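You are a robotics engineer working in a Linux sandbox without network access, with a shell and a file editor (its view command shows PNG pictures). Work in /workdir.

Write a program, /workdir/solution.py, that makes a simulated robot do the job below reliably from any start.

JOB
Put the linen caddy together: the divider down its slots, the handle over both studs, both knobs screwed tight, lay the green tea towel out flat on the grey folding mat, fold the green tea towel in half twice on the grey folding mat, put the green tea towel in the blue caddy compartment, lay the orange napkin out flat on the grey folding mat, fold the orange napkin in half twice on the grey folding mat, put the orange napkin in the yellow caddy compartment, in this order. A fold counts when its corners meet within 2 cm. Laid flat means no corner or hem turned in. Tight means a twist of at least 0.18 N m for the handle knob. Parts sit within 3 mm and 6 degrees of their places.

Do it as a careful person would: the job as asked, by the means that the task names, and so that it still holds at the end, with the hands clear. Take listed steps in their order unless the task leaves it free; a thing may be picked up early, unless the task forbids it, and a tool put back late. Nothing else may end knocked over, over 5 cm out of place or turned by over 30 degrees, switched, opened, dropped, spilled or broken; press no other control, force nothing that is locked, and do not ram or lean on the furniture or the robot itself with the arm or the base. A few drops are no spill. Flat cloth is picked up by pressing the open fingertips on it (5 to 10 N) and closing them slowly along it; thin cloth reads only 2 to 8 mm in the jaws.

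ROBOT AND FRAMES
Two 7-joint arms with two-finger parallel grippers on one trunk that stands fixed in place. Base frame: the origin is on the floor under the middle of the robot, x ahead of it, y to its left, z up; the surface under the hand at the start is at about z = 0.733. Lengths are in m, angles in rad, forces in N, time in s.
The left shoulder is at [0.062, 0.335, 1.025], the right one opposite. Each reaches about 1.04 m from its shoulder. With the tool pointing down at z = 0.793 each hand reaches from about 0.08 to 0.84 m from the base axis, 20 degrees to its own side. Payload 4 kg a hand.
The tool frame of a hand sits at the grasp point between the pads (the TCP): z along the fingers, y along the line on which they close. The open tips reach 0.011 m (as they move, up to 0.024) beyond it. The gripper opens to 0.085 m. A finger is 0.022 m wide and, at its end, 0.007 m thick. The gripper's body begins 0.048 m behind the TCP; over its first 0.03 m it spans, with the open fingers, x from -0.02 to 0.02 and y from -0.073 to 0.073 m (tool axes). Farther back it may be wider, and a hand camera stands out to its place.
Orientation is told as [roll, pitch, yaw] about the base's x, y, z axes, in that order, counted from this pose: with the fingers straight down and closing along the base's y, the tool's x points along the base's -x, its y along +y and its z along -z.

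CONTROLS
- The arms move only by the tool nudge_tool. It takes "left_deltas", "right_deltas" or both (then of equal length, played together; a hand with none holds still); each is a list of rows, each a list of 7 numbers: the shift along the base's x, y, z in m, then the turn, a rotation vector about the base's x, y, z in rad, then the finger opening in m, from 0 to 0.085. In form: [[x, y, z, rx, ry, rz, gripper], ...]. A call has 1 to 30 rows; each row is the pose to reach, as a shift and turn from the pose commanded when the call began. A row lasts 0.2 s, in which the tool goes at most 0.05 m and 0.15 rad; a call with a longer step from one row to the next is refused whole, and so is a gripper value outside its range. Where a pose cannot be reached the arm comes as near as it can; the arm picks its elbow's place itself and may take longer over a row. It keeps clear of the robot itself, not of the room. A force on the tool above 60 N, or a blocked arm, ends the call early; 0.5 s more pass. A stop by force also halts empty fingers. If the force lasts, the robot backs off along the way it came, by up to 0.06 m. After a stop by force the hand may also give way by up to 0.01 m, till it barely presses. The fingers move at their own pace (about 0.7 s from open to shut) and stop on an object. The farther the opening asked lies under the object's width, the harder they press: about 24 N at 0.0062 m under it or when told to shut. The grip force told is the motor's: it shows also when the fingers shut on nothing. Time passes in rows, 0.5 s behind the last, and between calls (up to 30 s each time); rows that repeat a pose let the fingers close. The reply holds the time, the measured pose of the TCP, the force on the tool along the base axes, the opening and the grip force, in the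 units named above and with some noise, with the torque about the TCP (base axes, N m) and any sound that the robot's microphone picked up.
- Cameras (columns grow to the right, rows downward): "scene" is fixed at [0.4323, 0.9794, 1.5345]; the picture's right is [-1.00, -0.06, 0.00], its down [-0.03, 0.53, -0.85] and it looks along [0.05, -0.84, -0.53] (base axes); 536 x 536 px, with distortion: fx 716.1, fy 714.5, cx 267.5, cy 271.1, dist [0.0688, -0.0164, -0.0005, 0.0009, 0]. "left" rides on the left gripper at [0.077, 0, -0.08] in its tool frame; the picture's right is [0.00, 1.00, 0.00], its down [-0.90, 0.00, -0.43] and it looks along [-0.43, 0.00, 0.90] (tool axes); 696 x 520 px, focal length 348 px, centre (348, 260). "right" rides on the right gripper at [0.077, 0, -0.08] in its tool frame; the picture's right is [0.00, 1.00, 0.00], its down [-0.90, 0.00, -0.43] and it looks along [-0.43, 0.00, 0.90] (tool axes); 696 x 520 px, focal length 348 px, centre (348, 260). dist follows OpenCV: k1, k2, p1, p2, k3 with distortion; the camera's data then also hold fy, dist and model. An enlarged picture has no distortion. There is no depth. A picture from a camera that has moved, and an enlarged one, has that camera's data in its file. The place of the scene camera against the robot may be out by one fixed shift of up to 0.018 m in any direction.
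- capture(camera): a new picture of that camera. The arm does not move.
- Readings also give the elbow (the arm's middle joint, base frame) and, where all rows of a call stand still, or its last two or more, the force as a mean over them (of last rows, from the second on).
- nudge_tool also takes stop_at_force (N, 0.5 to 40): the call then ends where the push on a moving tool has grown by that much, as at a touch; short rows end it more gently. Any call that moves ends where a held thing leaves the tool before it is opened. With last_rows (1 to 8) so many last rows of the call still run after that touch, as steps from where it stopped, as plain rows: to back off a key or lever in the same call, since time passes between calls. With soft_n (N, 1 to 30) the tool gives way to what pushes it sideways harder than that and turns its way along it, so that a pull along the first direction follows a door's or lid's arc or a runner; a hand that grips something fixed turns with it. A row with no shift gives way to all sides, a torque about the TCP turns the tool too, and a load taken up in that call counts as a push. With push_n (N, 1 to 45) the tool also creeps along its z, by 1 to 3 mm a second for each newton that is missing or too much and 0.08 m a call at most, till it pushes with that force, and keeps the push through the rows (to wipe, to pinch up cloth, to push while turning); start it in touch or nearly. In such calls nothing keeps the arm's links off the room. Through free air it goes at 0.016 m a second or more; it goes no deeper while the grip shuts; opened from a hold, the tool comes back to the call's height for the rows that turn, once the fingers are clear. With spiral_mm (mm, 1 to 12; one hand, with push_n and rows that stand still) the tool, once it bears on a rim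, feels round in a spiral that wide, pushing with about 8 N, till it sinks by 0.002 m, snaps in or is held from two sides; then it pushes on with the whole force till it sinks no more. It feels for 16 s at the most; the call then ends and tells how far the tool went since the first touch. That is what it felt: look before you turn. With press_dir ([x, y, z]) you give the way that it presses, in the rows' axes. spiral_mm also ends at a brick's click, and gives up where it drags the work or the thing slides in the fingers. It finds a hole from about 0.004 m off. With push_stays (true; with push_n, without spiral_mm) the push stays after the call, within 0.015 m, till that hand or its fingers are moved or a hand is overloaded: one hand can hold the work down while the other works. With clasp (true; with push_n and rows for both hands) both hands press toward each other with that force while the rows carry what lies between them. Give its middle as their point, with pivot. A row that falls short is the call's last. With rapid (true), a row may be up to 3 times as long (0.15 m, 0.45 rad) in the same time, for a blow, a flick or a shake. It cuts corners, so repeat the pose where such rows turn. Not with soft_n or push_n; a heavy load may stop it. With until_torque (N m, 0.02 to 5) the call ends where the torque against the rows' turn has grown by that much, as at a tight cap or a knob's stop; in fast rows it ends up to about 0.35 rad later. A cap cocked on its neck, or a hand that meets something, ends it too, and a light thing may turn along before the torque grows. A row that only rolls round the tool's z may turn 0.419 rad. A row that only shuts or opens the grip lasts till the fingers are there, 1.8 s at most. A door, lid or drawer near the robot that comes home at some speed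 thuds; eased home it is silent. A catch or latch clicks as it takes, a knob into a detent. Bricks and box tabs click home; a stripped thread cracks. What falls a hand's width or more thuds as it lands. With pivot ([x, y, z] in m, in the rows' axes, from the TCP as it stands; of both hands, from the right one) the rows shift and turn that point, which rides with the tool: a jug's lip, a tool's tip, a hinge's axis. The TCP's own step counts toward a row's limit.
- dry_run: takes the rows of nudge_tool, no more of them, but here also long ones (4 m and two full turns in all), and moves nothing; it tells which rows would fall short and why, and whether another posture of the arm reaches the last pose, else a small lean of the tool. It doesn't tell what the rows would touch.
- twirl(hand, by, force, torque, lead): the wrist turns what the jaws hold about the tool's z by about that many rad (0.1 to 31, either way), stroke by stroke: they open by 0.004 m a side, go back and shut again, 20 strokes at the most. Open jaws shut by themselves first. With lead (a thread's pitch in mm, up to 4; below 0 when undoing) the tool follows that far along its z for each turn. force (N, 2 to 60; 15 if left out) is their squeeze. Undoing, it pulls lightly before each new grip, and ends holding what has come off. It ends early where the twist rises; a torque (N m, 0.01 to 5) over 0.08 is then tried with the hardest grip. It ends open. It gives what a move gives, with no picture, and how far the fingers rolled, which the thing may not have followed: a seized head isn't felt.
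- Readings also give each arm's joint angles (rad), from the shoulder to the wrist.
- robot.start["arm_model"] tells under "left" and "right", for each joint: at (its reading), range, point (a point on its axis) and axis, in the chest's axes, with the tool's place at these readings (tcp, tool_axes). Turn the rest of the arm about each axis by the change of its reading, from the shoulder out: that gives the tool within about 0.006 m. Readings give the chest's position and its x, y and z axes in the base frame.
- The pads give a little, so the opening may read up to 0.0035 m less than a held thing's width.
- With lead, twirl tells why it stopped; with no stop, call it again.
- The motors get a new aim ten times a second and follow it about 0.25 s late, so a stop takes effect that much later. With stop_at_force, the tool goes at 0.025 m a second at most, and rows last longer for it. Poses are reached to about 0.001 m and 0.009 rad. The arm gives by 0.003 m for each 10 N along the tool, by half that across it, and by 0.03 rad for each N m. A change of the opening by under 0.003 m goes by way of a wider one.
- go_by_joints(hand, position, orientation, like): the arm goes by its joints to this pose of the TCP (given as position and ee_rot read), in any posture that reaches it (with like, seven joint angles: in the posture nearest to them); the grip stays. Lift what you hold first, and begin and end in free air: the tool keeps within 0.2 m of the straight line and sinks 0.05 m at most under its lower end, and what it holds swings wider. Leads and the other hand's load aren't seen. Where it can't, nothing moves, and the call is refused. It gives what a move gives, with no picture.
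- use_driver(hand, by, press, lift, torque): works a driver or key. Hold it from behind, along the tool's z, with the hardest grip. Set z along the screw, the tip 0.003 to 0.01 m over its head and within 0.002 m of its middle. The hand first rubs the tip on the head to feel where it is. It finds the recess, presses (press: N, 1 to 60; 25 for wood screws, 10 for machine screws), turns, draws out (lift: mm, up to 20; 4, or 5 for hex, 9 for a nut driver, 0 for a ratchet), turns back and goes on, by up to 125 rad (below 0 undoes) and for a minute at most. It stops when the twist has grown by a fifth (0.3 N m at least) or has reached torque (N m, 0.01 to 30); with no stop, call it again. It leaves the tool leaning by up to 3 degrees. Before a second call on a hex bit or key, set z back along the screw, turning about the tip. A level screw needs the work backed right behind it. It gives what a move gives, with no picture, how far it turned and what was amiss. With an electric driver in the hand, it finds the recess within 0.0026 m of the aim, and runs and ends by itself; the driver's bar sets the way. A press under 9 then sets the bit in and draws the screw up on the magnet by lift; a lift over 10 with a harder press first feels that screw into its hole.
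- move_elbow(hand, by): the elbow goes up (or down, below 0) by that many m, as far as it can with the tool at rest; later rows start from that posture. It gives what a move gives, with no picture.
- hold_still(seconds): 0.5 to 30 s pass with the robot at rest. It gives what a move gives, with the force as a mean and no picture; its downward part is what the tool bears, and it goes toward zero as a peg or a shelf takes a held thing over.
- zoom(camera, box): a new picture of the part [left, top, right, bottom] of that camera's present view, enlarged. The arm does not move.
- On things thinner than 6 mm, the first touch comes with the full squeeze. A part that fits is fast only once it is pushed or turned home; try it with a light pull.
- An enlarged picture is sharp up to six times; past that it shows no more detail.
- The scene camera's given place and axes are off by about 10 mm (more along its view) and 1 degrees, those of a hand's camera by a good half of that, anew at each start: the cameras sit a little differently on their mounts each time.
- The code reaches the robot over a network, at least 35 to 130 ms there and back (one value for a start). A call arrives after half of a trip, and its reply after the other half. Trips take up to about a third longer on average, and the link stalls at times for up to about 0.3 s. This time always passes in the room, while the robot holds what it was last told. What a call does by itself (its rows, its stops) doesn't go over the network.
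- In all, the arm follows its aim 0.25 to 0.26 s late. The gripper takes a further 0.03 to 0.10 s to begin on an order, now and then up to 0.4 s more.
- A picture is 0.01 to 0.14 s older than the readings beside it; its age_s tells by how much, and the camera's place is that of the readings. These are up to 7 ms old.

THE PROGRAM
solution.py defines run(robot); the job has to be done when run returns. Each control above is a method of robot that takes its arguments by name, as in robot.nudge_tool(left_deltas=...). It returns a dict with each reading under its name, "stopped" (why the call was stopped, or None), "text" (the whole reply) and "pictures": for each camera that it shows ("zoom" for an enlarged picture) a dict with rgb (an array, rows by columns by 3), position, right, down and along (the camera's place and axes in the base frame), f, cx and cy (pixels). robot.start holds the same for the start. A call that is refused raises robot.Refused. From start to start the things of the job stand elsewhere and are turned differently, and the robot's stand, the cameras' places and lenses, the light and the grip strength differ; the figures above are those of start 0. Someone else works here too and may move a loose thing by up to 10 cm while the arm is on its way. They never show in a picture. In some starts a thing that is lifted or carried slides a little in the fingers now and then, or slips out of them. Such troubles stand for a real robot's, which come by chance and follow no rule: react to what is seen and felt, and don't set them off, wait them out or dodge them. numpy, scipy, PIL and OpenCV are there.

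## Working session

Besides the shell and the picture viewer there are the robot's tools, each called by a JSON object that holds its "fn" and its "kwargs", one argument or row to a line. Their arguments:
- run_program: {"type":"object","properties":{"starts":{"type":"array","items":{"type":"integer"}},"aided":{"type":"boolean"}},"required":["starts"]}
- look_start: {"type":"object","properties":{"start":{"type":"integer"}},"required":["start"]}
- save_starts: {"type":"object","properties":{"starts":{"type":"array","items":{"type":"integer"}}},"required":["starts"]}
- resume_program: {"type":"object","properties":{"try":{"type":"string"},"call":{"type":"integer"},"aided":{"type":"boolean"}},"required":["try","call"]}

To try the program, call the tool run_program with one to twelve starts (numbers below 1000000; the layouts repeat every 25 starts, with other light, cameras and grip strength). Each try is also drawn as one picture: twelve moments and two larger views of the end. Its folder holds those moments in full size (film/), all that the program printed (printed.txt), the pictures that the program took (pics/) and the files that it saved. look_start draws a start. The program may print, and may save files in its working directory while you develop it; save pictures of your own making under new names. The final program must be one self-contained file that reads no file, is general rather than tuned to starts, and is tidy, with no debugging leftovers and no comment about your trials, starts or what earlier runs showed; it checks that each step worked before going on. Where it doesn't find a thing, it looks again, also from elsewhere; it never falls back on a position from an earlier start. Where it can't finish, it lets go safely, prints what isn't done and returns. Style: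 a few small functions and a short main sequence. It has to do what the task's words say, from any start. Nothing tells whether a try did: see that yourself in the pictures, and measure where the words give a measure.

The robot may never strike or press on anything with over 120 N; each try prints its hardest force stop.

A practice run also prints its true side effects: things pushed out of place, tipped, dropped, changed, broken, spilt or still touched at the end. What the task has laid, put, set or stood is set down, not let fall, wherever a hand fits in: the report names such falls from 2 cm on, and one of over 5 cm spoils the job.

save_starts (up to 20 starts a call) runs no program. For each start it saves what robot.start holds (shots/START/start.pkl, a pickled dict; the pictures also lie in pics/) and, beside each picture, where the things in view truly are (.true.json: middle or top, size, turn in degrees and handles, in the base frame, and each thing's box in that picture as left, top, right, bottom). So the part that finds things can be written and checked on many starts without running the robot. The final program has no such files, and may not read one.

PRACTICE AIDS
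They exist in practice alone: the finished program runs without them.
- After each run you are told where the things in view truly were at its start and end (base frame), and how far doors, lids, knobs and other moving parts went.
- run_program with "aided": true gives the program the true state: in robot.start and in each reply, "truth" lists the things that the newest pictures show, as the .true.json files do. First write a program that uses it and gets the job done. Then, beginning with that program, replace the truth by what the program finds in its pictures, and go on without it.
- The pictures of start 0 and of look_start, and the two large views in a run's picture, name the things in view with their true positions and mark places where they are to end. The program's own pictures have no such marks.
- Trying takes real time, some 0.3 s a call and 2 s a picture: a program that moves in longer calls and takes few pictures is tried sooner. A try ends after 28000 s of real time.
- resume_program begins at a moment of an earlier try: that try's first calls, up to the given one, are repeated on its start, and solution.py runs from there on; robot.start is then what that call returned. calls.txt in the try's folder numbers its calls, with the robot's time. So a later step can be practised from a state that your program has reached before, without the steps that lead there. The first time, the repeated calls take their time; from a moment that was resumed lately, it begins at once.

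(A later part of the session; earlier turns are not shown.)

```bash
cd /workdir; ls; ls src dev
```

```text
__pycache__
dev
pics
runs
shots
solution.py
src
start0
view
dev:
__pycache__
aided_asm.py
base.py
build.sh
cl.py
fold1.py
hooks.py
last.sh
m_asm.py
mont.py
pipe1.py
t_cal.py
t_col.py
util.py

src:
a_rig.py
b_see.py
c_caddy.py
```

```bash
cd /workdir; cat src/a_rig.py src/b_see.py
```

```text
"""Puts the linen caddy together, then lays out, folds and stows the tea towel and the napkin."""
from collections import namedtuple

import cv2
import numpy as np
from scipy.optimize import least_squares
from scipy.spatial.transform import Rotation

LEFT, RIGHT = HANDS = "left", "right"
OTHER = {LEFT: RIGHT, RIGHT: LEFT}
SIDE = {LEFT: 1, RIGHT: -1}
SHOULDER = {h: np.array([0.06, 0.33 * SIDE[h], 1.025]) for h in HANDS}
CAMERA_OUT = {LEFT: 1.5 * np.pi, RIGHT: 0.5 * np.pi}  # the yaws that turn each camera away from the other hand
WRIST_NEAREST, WRIST_FARTHEST, WRIST_TO_TCP = 0.27, 0.722, 0.31
FINGERS_DOWN = np.diag([-1.0, 1.0, -1.0])
OPEN, TIP = 0.085, 0.023
AHEAD, ASIDE, UP = np.eye(3)
MAT_Z, TRAVEL_Z = 0.733, 0.94


class Failed(Exception):
    """A step that did not work."""


def unit(v):
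    return np.asarray(v, float) / (np.linalg.norm(v) + 1e-12)


def heading(v):
    return np.arctan2(v[1], v[0])


def toward(angle):
    return np.array([np.cos(angle), np.sin(angle), 0.0])


def at(point, z=0.0):
    return np.array([point[0], point[1], z])


def apart(a, b):
    """The level distance between points."""
    return np.linalg.norm(np.asarray(a)[..., :2] - np.asarray(b)[..., :2], axis=-1)


def retry(times, step, *args):
    for left in reversed(range(times)):
        try:
            return step(*args)
        except Failed as trouble:
            if not left:
                raise
            print(f"Trying again: {trouble}.")


# ---------------------------------------------------------------- moving

def pose(point, yaw, lean=(0, 0)):
    """x, y, z, the yaw, and the angles by which the fingers point off the vertical toward x and y."""
    return np.array([*point[:3], yaw, lean[0], lean[1]], float)


def shifted(p, by):
    return np.r_[p[:3] + by, p[3:]]


def level(p, z):
    return shifted(p, UP * (z - p[2]))


def axes_of(p):
    return (Rotation.from_rotvec([p[5], -p[4], 0]) * Rotation.from_rotvec([0, 0, p[3]])).as_matrix() @ FINGERS_DOWN


def reaching(hand, point, yaw, lean=(0, 0), way=None, offset=(0, 0, 0)):
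    """The pose that has the point at this offset in the tool frame and leans no more than the arm's reach asks."""
    way = unit((point[:3] - SHOULDER[hand])[:2] if way is None else way[:2])
    for more in [*sorted(np.arange(-1.2, 1.2, 0.02), key=abs), 0]:
        p = pose(point, yaw, np.asarray(lean)[:2] + more * way)
        axes = axes_of(p)
        p = shifted(p, -axes @ offset)
        if WRIST_NEAREST < np.linalg.norm(p[:3] - WRIST_TO_TCP * axes[:, 2] - SHOULDER[hand]) < WRIST_FARTHEST:
            break
    return p


def wrist_yaw(hand, point, yaw, prefer=np.pi, period=np.pi):
    """Of the yaws a period apart, the one that the wrist allows there and that is nearest the preferred one."""
    low = heading(point[:2] - SHOULDER[hand][:2]) + 0.3
    options = np.arange(low + (yaw - low) % period, low + 2 * np.pi - 0.6, period)
    return options[np.argmin(np.abs(options - prefer))] if len(options) else low


class Rig:
    """The robot with its newest readings and its cameras' corrections, moved by absolute poses."""

    def __init__(self, robot):
        self.robot, self.last = robot, robot.start
        self.grip = dict.fromkeys(HANDS, OPEN)
        self.shut = dict.fromkeys(HANDS, 0.0)
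        self.mount = dict.fromkeys(HANDS, np.zeros(6))
        self.gains = dict.fromkeys(HANDS, np.ones(3))

    def call(self, name, **args):
        try:
            self.last = getattr(self.robot, name)(**args)
        except self.robot.Refused as refusal:
            raise Failed(f"the robot refused a move ({refusal})") from refusal
        return self.last

    def read(self, hand, what):
        return np.array(self.last[f"{hand}_{what}"])

    def pose(self, hand):
        point = self.read(hand, "position")
        turn = Rotation.from_euler("xyz", self.read(hand, "ee_rot"))
        fingers = turn.apply(-UP)
        lean = unit(fingers[:2]) * np.arccos(np.clip(-fingers[2], -1, 1))
        yaw = (Rotation.from_rotvec([-lean[1], lean[0], 0]) * turn).as_rotvec()[2]
        about = heading(point - SHOULDER[hand]) + np.pi - SIDE[hand] * self.read(hand, "joint angles")[6]
        return pose(point, yaw + 2 * np.pi * np.round((about - yaw) / (2 * np.pi)), lean)

    def move(self, paths, grip=None, speed=0.22, **options):
        """Takes each hand through its poses, the hands in step. True if nothing stopped it."""
        paths = {h: np.vstack([self.pose(h), p]) for h, p in paths.items()}
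        steps = np.array([np.diff(p, axis=0) for p in paths.values()])
        turns = np.abs(steps[..., 3]) + np.linalg.norm(steps[..., 4:], axis=-1)
        rows = np.maximum(np.linalg.norm(steps[..., :3], axis=-1) / (0.2 * speed), turns / 0.14).max(axis=0)
        knots = np.r_[0, np.cumsum(rows + 1e-6)]
        times = np.linspace(0, knots[-1], int(np.ceil(knots[-1])) + 1)
        paths = {h: np.column_stack([np.interp(times, knots, c) for c in p.T]) for h, p in paths.items()}
        if grip is not None:
            self.grip.update(dict.fromkeys(paths, grip))
        for first in range(0, len(times) - 1, 30):
            deltas = {f"{h}_deltas": [self.row(p[first], q, self.grip[h]) for q in p[first + 1:first + 31]]
                      for h, p in paths.items()}
            if self.call("nudge_tool", **deltas, **options)["stopped"]:
                return False
        return True

    @staticmethod
    def row(start, end, opening):
        turn = Rotation.from_matrix(axes_of(end) @ axes_of(start).T).as_rotvec()
        return [float(v) for v in (*(end - start)[:3], *turn, opening)]

    def go(self, paths, grip=None, speed=0.22):
        if not self.move(paths, grip, speed):
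            raise Failed(f"a move was cut short ({self.last['stopped']})")

    def travel(self, targets, grip=None, clear=TRAVEL_Z):
        """Up to a clear height, across, and down."""
        def over(hand, p):
            return reaching(hand, at(p, max(p[2], clear)), p[3], p[4:])
        self.go({h: [over(h, self.pose(h)), over(h, p), p] for h, p in targets.items()}, grip)

    def settle(self, hand, target):
        for _ in range(3):
            error = self.pose(hand) - target
            if np.linalg.norm(error[:3]) < 0.0005 and np.abs(error[3:]).max() < 0.004:
                return
            self.go({hand: target})

    def lower(self, hand, z, force):
        """Straight down till the hand bears on something; the height at which it ends."""
        self.move({hand: level(self.pose(hand), z)}, stop_at_force=force)
        return self.pose(hand)[2]

    def fingers(self, hands, opening):
        self.grip.update(dict.fromkeys(hands, opening))
        self.call("nudge_tool", **{f"{h}_deltas": [[0.0] * 6 + [float(opening)]] for h in hands})

    def width(self, hand):
        return self.read(hand, "opening") - self.shut[hand]

    def park(self, hand):
        rest = pose([0.4, 0.3, 1.1] if hand == LEFT else [0.4, -0.56, 1.05], self.pose(hand)[3])
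        rest[3] = np.clip(rest[3], 0.4, 5.2)
        if apart(self.pose(hand), rest) > 0.02:
            self.travel({hand: rest})

    def view(self, hand):
        return View(self.robot.capture(camera=hand)["pictures"][hand], self.mount[hand], self.gains[hand])

    def look(self, hand, point, height, yaw, slant=0.23):
        """A picture from this height over the point; with no slant, from straight above it."""
        yaw = wrist_yaw(hand, point, yaw, period=2 * np.pi)
        self.travel({hand: reaching(hand, point, yaw, offset=(0.077 - slant * height, 0, height - 0.08))}, OPEN)
        return self.view(hand)


# ---------------------------------------------------------------- seeing

# Hue from and to (a full circle is 180), and the least saturation.
COLOURS = {"red": (-8, 7, 95), "orange": (7, 15, 140), "yellow": (19, 29, 130), "green": (36, 58, 70),
           "mint": (59, 85, 38), "blue": (97, 115, 65)}


def disc(radius):
    return cv2.getStructuringElement(cv2.MORPH_ELLIPSE, (2 * radius + 1,) * 2)


def opened(mask, radius):
    return cv2.morphologyEx(mask.astype(np.uint8), cv2.MORPH_OPEN, disc(radius)) > 0


def closed(mask, radius):
    return cv2.morphologyEx(mask.astype(np.uint8), cv2.MORPH_CLOSE, disc(radius)) > 0


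def coloured(rgb, colour):
    low, high, saturation = COLOURS[colour]
    hsv = cv2.cvtColor(rgb, cv2.COLOR_RGB2HSV)
    return ((hsv[..., 0] / 2 - low) % 180 <= high - low) & (hsv[..., 1] * 255 > saturation) & (hsv[..., 2] > 18)


class View:
    """A hand camera's picture, with its colour cast and its place on the mount put right."""

    def __init__(self, picture, mount, gains):
        self.picture = picture
        self.rgb = cv2.GaussianBlur((picture["rgb"] * gains).astype(np.float32), (0, 0), 0.8)
        self.f, self.centre = picture["f"], np.array([picture["cx"], picture["cy"]]) - 0.5
        self.remount(mount)

    def remount(self, mount):
        axes = np.array([self.picture[k] for k in ("right", "down", "along")])
        self.eye = self.picture["position"] + mount[:3] @ axes
        self.axes = Rotation.from_rotvec(mount[3:]).as_matrix() @ axes
        return self

    def pixels(self, points):
        local = (points - self.eye) @ self.axes.T
        return self.centre + self.f * local[..., :2] / np.maximum(local[..., 2:], 1e-3)

    def rays(self, pixels):
        return np.insert((pixels - self.centre) / self.f, 2, 1, axis=-1) @ self.axes

    def unhidden(self):
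        """Where the picture is not taken up by the hand's own fingers."""
        dark = self.rgb.max(axis=2) < 0.45 * np.median(self.rgb.max(axis=2)[:300])
        dark[:300] = False
        labels = cv2.connectedComponents(closed(dark, 4).astype(np.uint8))[1]
        fingers = np.isin(labels, labels[-1][dark[-1]])
        return cv2.dilate(fingers.astype(np.uint8), disc(5)) == 0


class Plan:
    """A view redrawn from above for the level of its middle: rows run along x, columns along y."""

    def __init__(self, view, middle, half, step=0.001):
        self.step, self.corner = step, middle - [half, half, 0]
        cells = np.moveaxis(np.indices((int(2 * half / step) + 1,) * 2), 0, -1)
        pixels = view.pixels(self.points(cells)).astype(np.float32)
        self.rgb = cv2.remap(view.rgb, pixels, None, cv2.INTER_LINEAR)
        self.seen = cv2.remap(view.unhidden().astype(np.float32), pixels, None, cv2.INTER_LINEAR) > 0.99

    def points(self, cells):
        return self.corner + np.insert(np.asarray(cells) * self.step, 2, 0, axis=-1)

    def cells(self, points):
        cells = np.rint((points - self.corner)[..., :2] / self.step).astype(int)
        return tuple(np.moveaxis(np.clip(cells, 0, len(self.seen) - 1), -1, 0))

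    def outlines(self, mask):
        """The outlines of a mask's patches, the largest first."""
        found = cv2.findContours(mask.astype(np.uint8), cv2.RETR_EXTERNAL, cv2.CHAIN_APPROX_NONE)[0]
        return [self.points(c[:, 0, ::-1]) for c in sorted(found, key=cv2.contourArea, reverse=True) if len(c) > 20]


class Box:
    """The smallest rectangle round level points: its middle, length, width and the way along its length."""

    def __init__(self, points):
        (x, y), size, degrees = cv2.minAreaRect(np.float32(points[:, :2] * 1000))
        self.middle = np.array([x / 1000, y / 1000, points[0, 2]])
        self.width, self.length = np.sort(size) / 1000
        self.along = toward(np.radians(degrees + 90 * (size[1] > size[0])))


def spot(view, near, radius, within):
    """The middle of the round spot near a point that stands out most from an even surround, or None."""
    step = radius / 10
    plan = Plan(view, near, within + 2 * radius, step)
    reach = np.hypot(*np.indices((41, 41)) - 20)
    core, ring = (np.float32(k / k.sum()) for k in (reach <= 10, (reach > 14) & (reach <= 19)))
    around = cv2.filter2D(plan.rgb, -1, ring)

    def spread(kernel):
        squares = cv2.filter2D(plan.rgb ** 2, -1, kernel) - 2 * around * cv2.filter2D(plan.rgb, -1, kernel)
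        return np.sqrt(np.abs(squares + around ** 2).sum(axis=2))
    score = (spread(core) - 2 * spread(ring))[20:-20, 20:-20]
    row, column = np.unravel_index(score.argmax(), score.shape)
    window = np.s_[row:row + 41, column:column + 41]
    if score.max() < 12 or not plan.seen[window].all():
        return None
    contrast = np.linalg.norm(plan.rgb[window] - np.median(plan.rgb[window][ring > 0], axis=0), axis=2)
    outlines = plan.outlines((contrast > 0.55 * np.median(contrast[core > 0])) & (reach < 16))
    return Box(outlines[0]).middle + [row * step, column * step, 0] if outlines else None


def fit_mount(views, sightings, marks):
    """The shift and turn of a camera on its mount that make its sightings (view, mark, pixel) of marks agree."""
    def misses(guess):
        places = np.c_[guess[6:].reshape(-1, 2), marks[:, 2]]
        seen = [views[v].remount(guess[:6]).pixels(places[m]) - pixel for v, m, pixel in sightings]
        return np.r_[np.ravel(seen), guess[:3] / 0.02, guess[3:6] / 0.04]
    fit = least_squares(misses, np.r_[np.zeros(6), marks[:, :2].ravel()], loss="soft_l1", f_scale=0.5, x_scale=0.001)
    return fit.x[:6], np.percentile(np.abs(fit.fun), 80)
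```

```bash
cd /workdir; cat src/c_caddy.py; cat dev/hooks.py dev/m_asm.py dev/util.py dev/build.sh dev/last.sh
```

```text
# ---------------------------------------------------------------- finding the things on the table

FLOOR_Z, STUD_Z, STUD_SPAN = 0.736, 0.875, 0.234
# Colour, length, width, top when lying on the mat, and the TCP's height to take it, to bring it and to seat it.
Part = namedtuple("Part", "name colour length width top take_z bring_z seat_z")
DIVIDER = Part("divider", "red", 0.212, 0.015, 0.789, 0.782, 0.935, 0.785)
HANDLE = Part("handle", "mint", 0.264, 0.026, 0.749, 0.758, 0.912, 0.875)
KNOB = Part("knob", None, 0.03, 0.03, 0.748, 0.760, 0.914, 0.8985)
OVERVIEWS = (([0.56, -0.3, MAT_Z], 0.45), ([0.5, -0.3, MAT_Z], np.pi), ([0.55, -0.25, MAT_Z], 1.5 * np.pi),
             ([0.55, -0.5, MAT_Z], 0.5 * np.pi))


def search(rig, name, find):
    """What find makes of the first overview in which it finds anything."""
    for point, yaw in OVERVIEWS:
        found = find(rig.look(RIGHT, np.array(point), 0.55, yaw))
        if found is not None:
            return found
    raise Failed(f"the {name} is nowhere to be seen")


def table_plan(view, z):
    return Plan(view, np.array([0.55, -0.3, z]), 0.55, 0.002)


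def mat_in(view):
    """The mat: the largest even grey patch. Its colour comes with it."""
    plan = table_plan(view, MAT_Z)
    shade = np.log(plan.rgb + 1)
    dull = plan.seen & (np.ptp(shade, axis=2) < 0.2)
    dull[:, :200] = dull[:, 400:] = dull[:200] = dull[350:] = False
    grey = np.median(plan.rgb[dull], axis=0)
    shade = cv2.blur(shade - np.log(grey + 1), (3, 3))
    for outline in plan.outlines(opened((np.ptp(shade, axis=2) < 0.07) & (np.abs(shade[..., 1] + 0.1) < 0.35), 6))[:1]:
        mat = Box(outline)
        mat.grey, mat.low, mat.high = grey, *np.percentile(outline, [2, 98], axis=0)
        if 0.5 < mat.length < 0.62 and 0.4 < mat.width < 0.5:
            return mat
    return None


def floor_in(view, colour):
    plan = table_plan(view, FLOOR_Z)
    boxes = [Box(o) for o in plan.outlines(opened(coloured(plan.rgb, colour), 2))[:1]]
    return boxes[0] if boxes and boxes[0].width > 0.1 else None


def slot_in(view):
    """The middle of the strip between the caddy's two floors and the way along it."""
    blue, yellow = floor_in(view, "blue"), floor_in(view, "yellow")
    if blue is None or yellow is None:
        return None
    across = unit(yellow.middle - blue.middle)
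    sizes = [b.length if abs(b.along @ across) > 0.7 else b.width for b in (blue, yellow)]
    return (blue.middle + yellow.middle + across * (sizes[0] - sizes[1]) / 2) / 2, np.cross(UP, across)


def find_stud(rig, near):
    for height in (0.16, 0.15, 0.19):
        found = spot(rig.look(RIGHT, at(near, STUD_Z), height, 0.5 * np.pi, 0), at(near, STUD_Z), 0.0028, 0.009)
        if found is not None and apart(found, near) < 0.003:
            return found
        near = near if found is None else found
    raise Failed("a stud is not to be seen")


def stud_places(rig):
    middle = search(rig, "caddy", slot_in)[0]
    slot = slot_in(rig.look(RIGHT, middle, 0.38, 0.5 * np.pi, 0.17))
    if slot is None:
        raise Failed("the caddy is not where it was seen")
    return [slot[0] + slot[1] * STUD_SPAN * end for end in (-0.5, 0.5)]


def part_in(plan, part, mat, near):
    """The box of the loose part nearest to a point, or None."""
    if part.colour:
        mask = closed(coloured(plan.rgb, part.colour), 2)
    else:
        value = plan.rgb.max(axis=2)
        mask = plan.seen & (value < 0.5 * cv2.medianBlur(np.uint8(value.clip(0, 255)), int(0.04 / plan.step) * 2 + 1))
        mask = closed(mask, round(0.004 / plan.step))
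    boxes = [Box(o) for o in plan.outlines(opened(mask, round(0.003 / plan.step)))]
    boxes = [b for b in boxes if -0.008 < b.length - part.length < 0.012 + 0.15 * part.length
             and b.width > 0.8 * part.width and np.all(b.middle[:2] > mat.low[:2] - [0.01, 0.0])
             and np.all(b.middle[:2] < mat.high[:2] + [0.01, 0.1])]
    return min(boxes, key=lambda b: apart(b.middle, near), default=None)


def holes_in(view, box):
    return [spot(view, box.middle + box.along * STUD_SPAN * end, 0.0045, 0.015) for end in (-0.5, 0.5)]


def find_part(rig, mat, part):
    return search(rig, part.name, lambda view: part_in(table_plan(view, part.top), part, mat, mat.middle))


def calibrate(rig, mat, hand):
    """Finds how the hand's camera sits on its mount from the handle's holes, seen from all round."""
    box = find_part(rig, mat, HANDLE)
    marks = np.array([box.middle + box.along * STUD_SPAN * end for end in (-0.5, 0.5)])
    rig.park(OTHER[hand])
    aim = min(marks, key=lambda m: apart(m, SHOULDER[hand] + 0.3 * AHEAD)) * 0.4 + box.middle * 0.6
    views, sightings = [], []
    for turn, height in ((0.5, 0.38), (1.7, 0.27), (2.9, 0.4), (4.1, 0.27), (5.3, 0.35)):
        views.append(rig.look(hand, aim, height, heading(aim - SHOULDER[hand]) + turn))
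        sightings += [(len(views) - 1, m, views[-1].pixels(p)) for m, p in enumerate(holes_in(views[-1], box))
                      if p is not None]
    rig.park(LEFT)
    mount, miss = fit_mount(views, sightings, marks) if len(sightings) > 5 else (None, np.inf)
    if miss > 0.6:
        raise Failed("the handle's holes were not seen well from all round")
    grey = np.median([np.median(Plan(v, box.middle, 0.05).rgb, axis=(0, 1)) for v in views], axis=0)
    rig.mount[hand], rig.gains[hand] = mount, rig.gains[hand] * 125 / grey


# ---------------------------------------------------------------- putting the caddy together

def knob_yaw(rig, box, post, plan):
    """The yaw that keeps the hand and its camera off the caddy's post and the fingers off dark things."""
    def room(yaw):
        x, y = -toward(yaw), toward(yaw + np.pi / 2)
        corners = box.middle + np.array([0.095 * x, -0.065 * x, 0.06 * y, -0.06 * y, 0.08 * x + 0.04 * y, 0.08 * x - 0.04 * y])
        under = plan.rgb[plan.cells(box.middle + np.outer([-0.035, 0.035], y))].min() / np.median(plan.rgb)
        return min(apart(corners, post).min(), 0.06) + 0.1 * min(under, 0.6) - 0.001 * abs(yaw - np.pi / 2)
    return max(heading(box.middle - SHOULDER[RIGHT]) + np.arange(0.4, 5.9, 0.1), key=room)


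def take_part(rig, mat, part, post):
    """Picks the part up after a last look from close by. Gives the pose of the grip."""
    box = find_part(rig, mat, part)
    for _ in range(4):
        yaw = 0.5 * np.pi if part is KNOB else wrist_yaw(RIGHT, box.middle, heading(box.along), 1.5 * np.pi)
        view = rig.look(RIGHT, box.middle, 0.27, yaw, 0 if part is KNOB else 0.38)
        plan = Plan(view, box.middle, 0.25)
        aim, box = box, part_in(plan, part, mat, box.middle) or find_part(rig, mat, part)
        if apart(aim.middle, box.middle) < 0.015 and apart(rig.pose(RIGHT), box.middle) < 0.15:
            break
    if part is KNOB:
        yaw = knob_yaw(rig, box, post, plan)
    else:
        holes = holes_in(view, box) if part is HANDLE else [None]
        if all(h is not None for h in holes):
            box.middle, box.along = np.mean(holes, axis=0), unit(holes[1] - holes[0])
        yaw = wrist_yaw(RIGHT, box.middle, heading(box.along), yaw)
    grip = reaching(RIGHT, at(box.middle, part.take_z), yaw)
    rig.travel({RIGHT: shifted(grip, 0.045 * UP)}, part.width + 0.024)
    rig.settle(RIGHT, shifted(grip, 0.045 * UP))
    if rig.lower(RIGHT, part.take_z, 8) > part.take_z + 0.004:
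        raise Failed(f"the fingers met something on the way to the {part.name}")
    rig.settle(RIGHT, grip)
    rig.fingers([RIGHT], 0)
    if abs(rig.width(RIGHT) - part.width + 0.001) > 0.003:
        rig.fingers([RIGHT], OPEN)
        raise Failed(f"the {part.name} is not in the fingers")
    return rig.pose(RIGHT)


def seat_part(rig, part, grip, place, yaw):
    """Lowers the held part into its place, feeling for it where it catches; else lays it back."""
    pitch = grip[4:] @ toward(grip[3])[:2]
    over = pose(at(place, part.bring_z), yaw, pitch * toward(yaw))
    rig.travel({RIGHT: over}, clear=part.bring_z + 0.03)
    rig.settle(RIGHT, over)
    for _ in range(3):
        if rig.lower(RIGHT, part.seat_z - 0.01, 6) < part.seat_z + 0.0015:
            break
        rig.call("nudge_tool", right_deltas=[[0.0] * 7] * 2, push_n=10, spiral_mm=3)
        rig.go({RIGHT: shifted(rig.pose(RIGHT), 0.004 * UP)})
    if abs(rig.pose(RIGHT)[2] - part.seat_z + 0.001) > 0.0025:
        rig.travel({RIGHT: shifted(grip, 0.03 * UP)}, clear=part.bring_z + 0.03)
        rig.lower(RIGHT, grip[2] - 0.005, 4)
        rig.fingers([RIGHT], part.width + 0.024)
        raise Failed(f"the {part.name} did not go into its place")
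    rig.fingers([RIGHT], part.width + 0.02)


def fit_bar(rig, mat, part):
    far, near = (find_stud(rig, place) for place in stud_places(rig))
    grip = take_part(rig, mat, part, near)
    middle = (far + near) / 2
    seat_part(rig, part, grip, middle, wrist_yaw(RIGHT, middle, heading(near - far), grip[3]))


def fit_knob(rig, mat, end):
    places = stud_places(rig)
    stud = find_stud(rig, places[end])
    grip = take_part(rig, mat, KNOB, places[1])
    seat_part(rig, KNOB, grip, stud, 2.6)
    rig.settle(RIGHT, pose(at(stud, KNOB.seat_z), 2.6))


def tighten(rig):
    rolled = 0
    for _ in range(6):
        reply = rig.call("twirl", hand=RIGHT, by=31, lead=1.0, torque=0.25)
        rolled += abs(reply["fingers rolled"])
        if reply["stopped"]:
            return
    raise Failed("the knob does not get tight")

import sys, time, traceback, functools; sys.path.insert(0,'/workdir/dev')
from util import Log
RB=None
def note(*a): RB.note(*a)
def start(robot):
    global RB
    RB=Log(robot); return Rig(RB)
def finish(): print(round(time.time()-RB.t0),'s',' '*3000)
def run(robot):
    rig=start(robot)
    try:
        rig.park(LEFT)
        mat=search(rig,'mat',mat_in); rig.gains[RIGHT]=125/mat.grey; note('mat',mat.low,mat.high,mat.grey)
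        retry(3,calibrate,rig,mat,RIGHT); note('cal',rig.mount[RIGHT]*1000,rig.gains[RIGHT])
        for part in (DIVIDER,HANDLE):
            retry(3,fit_bar,rig,mat,part); note(part.name,rig.pose(RIGHT))
        for end in (0,1):
            retry(3,fit_knob,rig,mat,end); note('knob',rig.pose(RIGHT))
        rig.park(RIGHT)
    except Exception: traceback.print_exc(file=sys.stdout,limit=-3)
    finish()
import time, numpy as np
np.set_printoptions(precision=4, suppress=True, linewidth=200)
class Log:
    """wraps robot; logs each call compactly"""
    def __init__(self, robot, level=1):
        self._r=robot; self.start=robot.start; self.Refused=robot.Refused; self.n=0; self.level=level
        self.truth={}; self._upd(robot.start); self.f=open('log.txt','w'); self.t0=time.time(); self.t=0
    def _upd(self,r):
        k=0
        for t in r.get('truth') or []:
            n=t['name']
            if n=='handle knob': n+=str(k); k+=1
            self.truth[n]=t
    def __getattr__(self,name):
        fn=getattr(self._r,name)
        def f(**a):
            t=time.time()
            try: r=fn(**a)
            except self.Refused as e:
                self.n+=1; print(self.n,name,'REFUSED',e,file=self.f,flush=True); raise
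            self.n+=1; self._upd(r); self.t=r.get('t',self.t)
            hs=[h for h in('left','right') if h+'_deltas' in a or a.get('hand')==h]
            o={k:(len(v) if 'deltas' in k else (np.round(v,3).tolist() if not isinstance(v,(str,bool)) else v)) for k,v in a.items()}
            s=f"{self.n} t={self.t} ({time.time()-t:.1f}s) {name} {o}"
            for h in hs:
                if h+'_position' in r: s+=f" | {h[0].upper()} p{r[h+'_position']} r{r[h+'_ee_rot']} F{r[h+'_contact_force']} M{r[h+'_moment']} o{r[h+'_opening']} g{r[h+'_grasp_force']} q7={r[h+'_joint angles'][6]}"
            std=('stopped','text','t','truth','pictures','taken','chest position','chest axes')
            ex={k:v for k,v in r.items() if k not in std and not any(k==h+'_'+w for h in('left','right') for w in('position','ee_rot','contact_force','moment','opening','grasp_force','joint angles','elbow')) and 'joints allow' not in k}
            if r['stopped']: s+=f" STOP:{r['stopped']}"
            if ex and name!='zoom': s+=f" {ex}"
            print(s.replace(', ',','),file=self.f,flush=True)
            return r
        return f
    def note(self,*a):
        print(f'[{self.n} t={self.t}]',*a); print('#',*a,file=self.f,flush=True)
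#!/bin/bash
# build.sh [devmain.py] : concatenates src into solution.py (with the dev main if given)
cd /workdir
cat src/[a-y]_*.py > solution.py
[ -f src/z_main.py ] && cat src/z_main.py >> solution.py
[ -n "$1" ] && cat dev/hooks.py $1 >> solution.py
python -m py_compile solution.py
#!/bin/bash
# last.sh n cols width : prints and montages the newest n runs
cd /workdir
ds=$(ls -dt runs/* | head -${1:-1} | sort -V)
for d in $ds; do echo $d; sed "s/, /,/g; s/  */ /g" $d/printed.txt | cut -c1-${W:-260}; done
f=$(for d in $ds; do ls $d/v*.png 2>/dev/null; done)
[ -n "$f" ] && dev/mont.py view/a.png ${2:-4} ${3:-420} $f
date
```

```bash
cd /workdir; ls runs | tail -8; ls runs/028_start9 runs/028_start9/pics | head -80; cut -c1-260 runs/028_start9/log.txt | sed -n 20,70p
```

```text
027_start13
027_start18
027_start7
027_start9
028_start1
028_start13
028_start18
028_start9
runs/028_start9:
calls.txt
film
film.png
log.txt
pics
printed.txt
solution.py

runs/028_start9/pics:
000_left.json
000_left.png
000_right.json
000_right.png
000_scene.json
000_scene.png
003_right.json
003_right.png
006_right.json
006_right.png
008_right.json
008_right.png
010_right.json
010_right.png
013_right.json
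013_right.png
015_right.json
015_right.png
018_right.json
018_right.png
022_right.json
022_right.png
024_right.json
024_right.png
027_right.json
027_right.png
029_right.json
029_right.png
031_right.json
031_right.png
033_right.json
033_right.png
036_right.json
036_right.png
038_right.json
038_right.png
040_right.json
040_right.png
042_right.json
042_right.png
045_right.json
045_right.png
047_right.json
047_right.png
050_right.json
050_right.png
086_right.json
086_right.png
088_right.json
088_right.png
090_right.json
090_right.png
092_right.json
092_right.png
095_right.json
095_right.png
097_right.json
097_right.png
099_right.json
099_right.png
102_right.json
102_right.png
18 t=26.1 (0.8s) capture {'camera': 'right'}
19 t=28.8 (0.8s) nudge_tool {'right_deltas': 9} | R p[0.5607,-0.6378,1.0364] r[0.004,-0.003,1.576] F[0.2,-0.7,1.5] M[0.01,0.03,0.06] o0.0851 g0.1 q7=-0.902
20 t=28.8 (0.9s) capture {'camera': 'right'}
21 t=30.2 (0.5s) nudge_tool {'right_deltas': 3} | R p[0.5654,-0.6789,0.9539] r[-0.005,0.002,1.573] F[1.3,0.4,0.7] M[-0.02,0.02,-0.03] o0.0851 g0.1 q7=-0.84
22 t=30.2 (1.0s) capture {'camera': 'right'}
23 t=31.2 (0.3s) nudge_tool {'right_deltas': 1} | R p[0.5589,-0.6846,0.9452] r[0.002,0.005,1.562] F[-0.6,-0.3,0.5] M[-0.02,0.01,0.0] o0.0851 g0.1 q7=-0.836
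24 t=31.2 (0.6s) capture {'camera': 'right'}
25 t=32.2 (0.3s) nudge_tool {'right_deltas': 1} | R p[0.5587,-0.6863,0.9864] r[-0.003,-0.004,1.57] F[0.4,0.2,0.1] M[-0.02,-0.03,0.0] o0.0851 g0.0 q7=-0.833
26 t=32.2 (0.8s) capture {'camera': 'right'}
27 t=35.0 (0.9s) nudge_tool {'right_deltas': 10} | R p[0.5126,-0.3213,1.2012] r[0.002,0.0,0.45] F[-0.3,-0.7,-0.5] M[0.03,0.04,-0.01] o0.0851 g0.1 q7=-2.562
28 t=35.0 (0.6s) capture {'camera': 'right'}
29 t=37.6 (0.8s) nudge_tool {'right_deltas': 9} | R p[0.5618,-0.6373,1.0357] r[0.003,-0.002,1.578] F[-0.3,1.1,1.3] M[0.01,0.0,-0.01] o0.0851 g0.1 q7=-0.899
30 t=37.6 (0.7s) capture {'camera': 'right'}
31 t=39.0 (0.5s) nudge_tool {'right_deltas': 3} | R p[0.5621,-0.6814,0.9565] r[-0.004,0.002,1.566] F[0.2,-0.4,-0.2] M[-0.01,0.02,0.02] o0.0851 g0.0 q7=-0.836
32 t=39.0 (0.5s) capture {'camera': 'right'}
33 t=40.2 (0.4s) nudge_tool {'right_deltas': 1} | R p[0.5561,-0.6728,0.9448] r[0.002,0.0,1.573] F[-0.2,0.0,0.5] M[-0.04,-0.02,0.01] o0.0851 g0.1 q7=-0.829
34 t=40.2 (0.5s) capture {'camera': 'right'}
35 t=42.2 (0.6s) nudge_tool {'right_deltas': 6} | R p[0.5554,-0.4443,0.9558] r[0.0,0.004,1.571] F[0.6,-0.3,-0.4] M[0.07,0.01,0.02] o0.0851 g0.0 q7=-1.199
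36 t=42.2 (0.6s) capture {'camera': 'right'}
37 t=43.1 (0.3s) nudge_tool {'right_deltas': 1} | R p[0.5588,-0.4515,0.9455] r[0.002,0.0,1.57] F[-0.6,-0.4,0.3] M[-0.04,-0.01,0.0] o0.0851 g0.1 q7=-1.18
38 t=43.1 (0.8s) capture {'camera': 'right'}
39 t=45.9 (0.9s) nudge_tool {'right_deltas': 9} | R p[0.514,-0.3224,1.2018] r[-0.002,-0.007,0.449] F[-0.2,-0.6,-0.6] M[0.03,-0.02,-0.02] o0.0851 g0.1 q7=-2.546
40 t=45.9 (0.6s) capture {'camera': 'right'}
41 t=52.5 (2.0s) nudge_tool {'right_deltas': 29} | R p[0.7142,-0.2474,0.9774] r[0.004,0.007,-1.891] F[-0.2,0.7,0.6] M[0.0,0.0,0.01] o0.0851 g0.0 q7=1.073
42 t=52.5 (0.7s) capture {'camera': 'right'}
43 t=54.2 (0.6s) nudge_tool {'right_deltas': 4} | R p[0.7175,-0.2762,0.8258] r[-0.005,-0.002,-1.889] F[-0.5,0.0,-0.4] M[0.0,-0.01,0.01] o0.0397 g0.0 q7=1.086
44 t=55.1 (0.3s) nudge_tool {'right_deltas': 1} | R p[0.7167,-0.2739,0.8283] r[-0.004,-0.002,-1.889] F[-0.2,-0.6,-0.1] M[0.0,-0.02,0.0] o0.0397 g0.1 q7=1.084
45 t=55.9 (0.3s) nudge_tool {'right_deltas': 1} | R p[0.7188,-0.2743,0.827] r[0.003,0.004,-1.889] F[0.4,-0.4,1.1] M[0.0,0.03,0.0] o0.0397 g0.0 q7=1.084
46 t=56.7 (0.3s) nudge_tool {'right_deltas': 1} | R p[0.7187,-0.2743,0.8269] r[0.003,0.004,-1.889] F[0.0,0.1,0.8] M[-0.03,-0.03,0.02] o0.0397 g0.1 q7=1.084
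47 t=59.1 (0.8s) nudge_tool {'right_deltas': 2,'stop_at_force': 8} | R p[0.7195,-0.2747,0.7802] r[0.002,-0.009,-1.889] F[0.6,0.0,-0.5] M[-0.02,-0.02,-0.01] o0.0397 g0.0 q7=1.073
48 t=60.0 (0.6s) nudge_tool {'right_deltas': 1} | R p[0.7179,-0.2749,0.7829] r[0.003,0.003,-1.888] F[-0.1,-0.1,1.2] M[-0.03,0.01,0.02] o0.0397 g0.0 q7=1.079
49 t=60.8 (0.3s) nudge_tool {'right_deltas': 1} | R p[0.7181,-0.275,0.7824] r[-0.004,0.0,-1.888] F[-0.1,-0.4,0.0] M[-0.02,0.02,0.03] o0.0397 g0.1 q7=1.08
50 t=61.6 (0.3s) nudge_tool {'right_deltas': 1} | R p[0.7182,-0.275,0.7822] r[-0.004,-0.002,-1.888] F[0.4,-0.4,-0.3] M[-0.02,-0.02,-0.02] o0.0397 g0.1 q7=1.079
51 t=62.8 (0.5s) nudge_tool {'right_deltas': 1} | R p[0.7177,-0.2747,0.7822] r[0.004,0.003,-1.888] F[-0.4,-0.6,0.1] M[-0.01,0.0,0.02] o0.0147 g28.0 q7=1.077 {'left_mean force': [-0.06,0.01,0.06],'right_mean force': [-0.08,-0.06,-0.15]}
52 t=67.0 (2.1s) nudge_tool {'right_deltas': 14} | R p[0.5577,-0.6379,0.9359] r[-0.005,0.0,-1.597] F[0.4,-0.1,-0.3] M[-0.03,0.02,0.03] o0.0147 g27.5 q7=1.969
53 t=68.6 (1.0s) nudge_tool {'right_deltas': 1} | R p[0.5552,-0.6396,0.9334] r[0.004,0.003,-1.597] F[0.3,0.3,-1.4] M[-0.02,-0.01,0.03] o0.0147 g28.1 q7=1.976
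54 t=69.4 (0.4s) nudge_tool {'right_deltas': 1} | R p[0.5576,-0.6389,0.9353] r[0.004,0.003,-1.597] F[0.2,-1.4,-0.3] M[-0.02,0.0,0.02] o0.0147 g27.5 q7=1.974
55 t=70.2 (0.4s) nudge_tool {'right_deltas': 1} | R p[0.5565,-0.6385,0.9351] r[-0.008,0.009,-1.597] F[-0.5,-0.6,-0.7] M[0.01,0.01,0.02] o0.0147 g27.1 q7=1.976
56 t=74.7 (2.2s) nudge_tool {'right_deltas': 4,'stop_at_force': 6} | R p[0.5566,-0.6386,0.8501] r[-0.007,0.014,-1.595] F[-0.5,-0.8,0.6] M[0.09,0.01,0.02] o0.0147 g28.4 q7=1.958 STOP:stopped in row 3 (right hand): the force on the tool changed by as much as was
57 t=81.9 (4.3s) nudge_tool {'right_deltas': 2,'push_n': 10,'spiral_mm': 3} | R p[0.559,-0.6354,0.8383] r[-0.007,0.009,-1.604] F[-0.3,-0.5,1.7] M[-0.01,-0.04,0.01] o0.0147 g27.7 q7=1.936 STOP:stopped in row 2 (right hand): it sank and bears again,or is held fr
58 t=82.7 (0.7s) nudge_tool {'right_deltas': 1} | R p[0.559,-0.6355,0.8425] r[-0.007,0.009,-1.604] F[-0.3,-0.3,-0.7] M[0.01,0.0,-0.04] o0.0147 g28.0 q7=1.937
59 t=84.0 (0.6s) nudge_tool {'right_deltas': 2,'stop_at_force': 6} | R p[0.5589,-0.6357,0.8382] r[-0.009,0.009,-1.604] F[-0.1,0.3,-0.3] M[0.04,-0.02,-0.04] o0.0147 g27.7 q7=1.936 STOP:stopped in row 1 (right hand): the force on the tool changed by as much as w
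60 t=96.9 (7.3s) nudge_tool {'right_deltas': 2,'push_n': 10,'spiral_mm': 3} | R p[0.5593,-0.6396,0.8258] r[0.003,-0.026,-1.571] F[0.5,-0.5,1.0] M[0.01,0.01,-0.01] o0.0147 g27.7 q7=1.939 STOP:stopped in row 2 (right hand): it sank and bears again,or is held fro
61 t=97.7 (0.7s) nudge_tool {'right_deltas': 1} | R p[0.559,-0.6394,0.8287] r[0.005,-0.023,-1.571] F[-0.6,0.7,-0.5] M[0.13,0.0,-0.02] o0.0147 g27.1 q7=1.944
62 t=98.9 (0.6s) nudge_tool {'right_deltas': 2,'stop_at_force': 6} | R p[0.5596,-0.6394,0.8256] r[0.005,-0.025,-1.571] F[0.6,-0.7,1.0] M[0.06,-0.08,0.02] o0.0147 g27.5 q7=1.941 STOP:stopped in row 1 (right hand): the force on the tool changed by as much as was
63 t=116.1 (9.9s) nudge_tool {'right_deltas': 2,'push_n': 10,'spiral_mm': 3} | R p[0.5623,-0.6378,0.8244] r[0.0,-0.031,-1.581] F[-3.7,0.1,6.6] M[-0.12,0.12,0.19] o0.0152 g27.6 q7=1.918 {'left_mean force': [-0.02,0.03,0.01],'right_mean force': [-0.62,0.31,6.78]
64 t=116.9 (0.7s) nudge_tool {'right_deltas': 1} | R p[0.5623,-0.6379,0.8244] r[0.003,-0.031,-1.578] F[-1.9,-0.9,2.8] M[-0.03,0.13,-0.11] o0.0149 g27.8 q7=1.922
65 t=120.7 (2.1s) nudge_tool {'right_deltas': 16} | R p[0.7191,-0.2717,0.8124] r[0.007,0.002,-1.878] F[0.2,0.1,1.1] M[-0.17,0.02,0.02] o0.0149 g27.7 q7=1.082
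66 t=122.8 (1.0s) nudge_tool {'right_deltas': 1,'stop_at_force': 4} | R p[0.717,-0.2722,0.7779] r[0.005,0.002,-1.879] F[-0.5,0.0,0.6] M[-0.19,0.08,-0.02] o0.0149 g27.6 q7=1.075
67 t=124.0 (0.7s) nudge_tool {'right_deltas': 1} | R p[0.7174,-0.2719,0.7774] r[0.005,0.01,-1.88] F[0.4,0.3,1.6] M[-0.02,0.0,0.0] o0.0395 g0.1 q7=1.079 {'left_mean force': [-0.2,-0.15,-0.1],'right_mean force': [0.22,0.54,0.15]}
68 t=130.6 (2.1s) nudge_tool {'right_deltas': 30} | R p[0.5384,-0.3161,1.1759] r[-0.002,0.0,0.853] F[1.2,1.1,-0.6] M[-0.04,0.06,-0.01] o0.0852 g0.0 q7=-2.168
```

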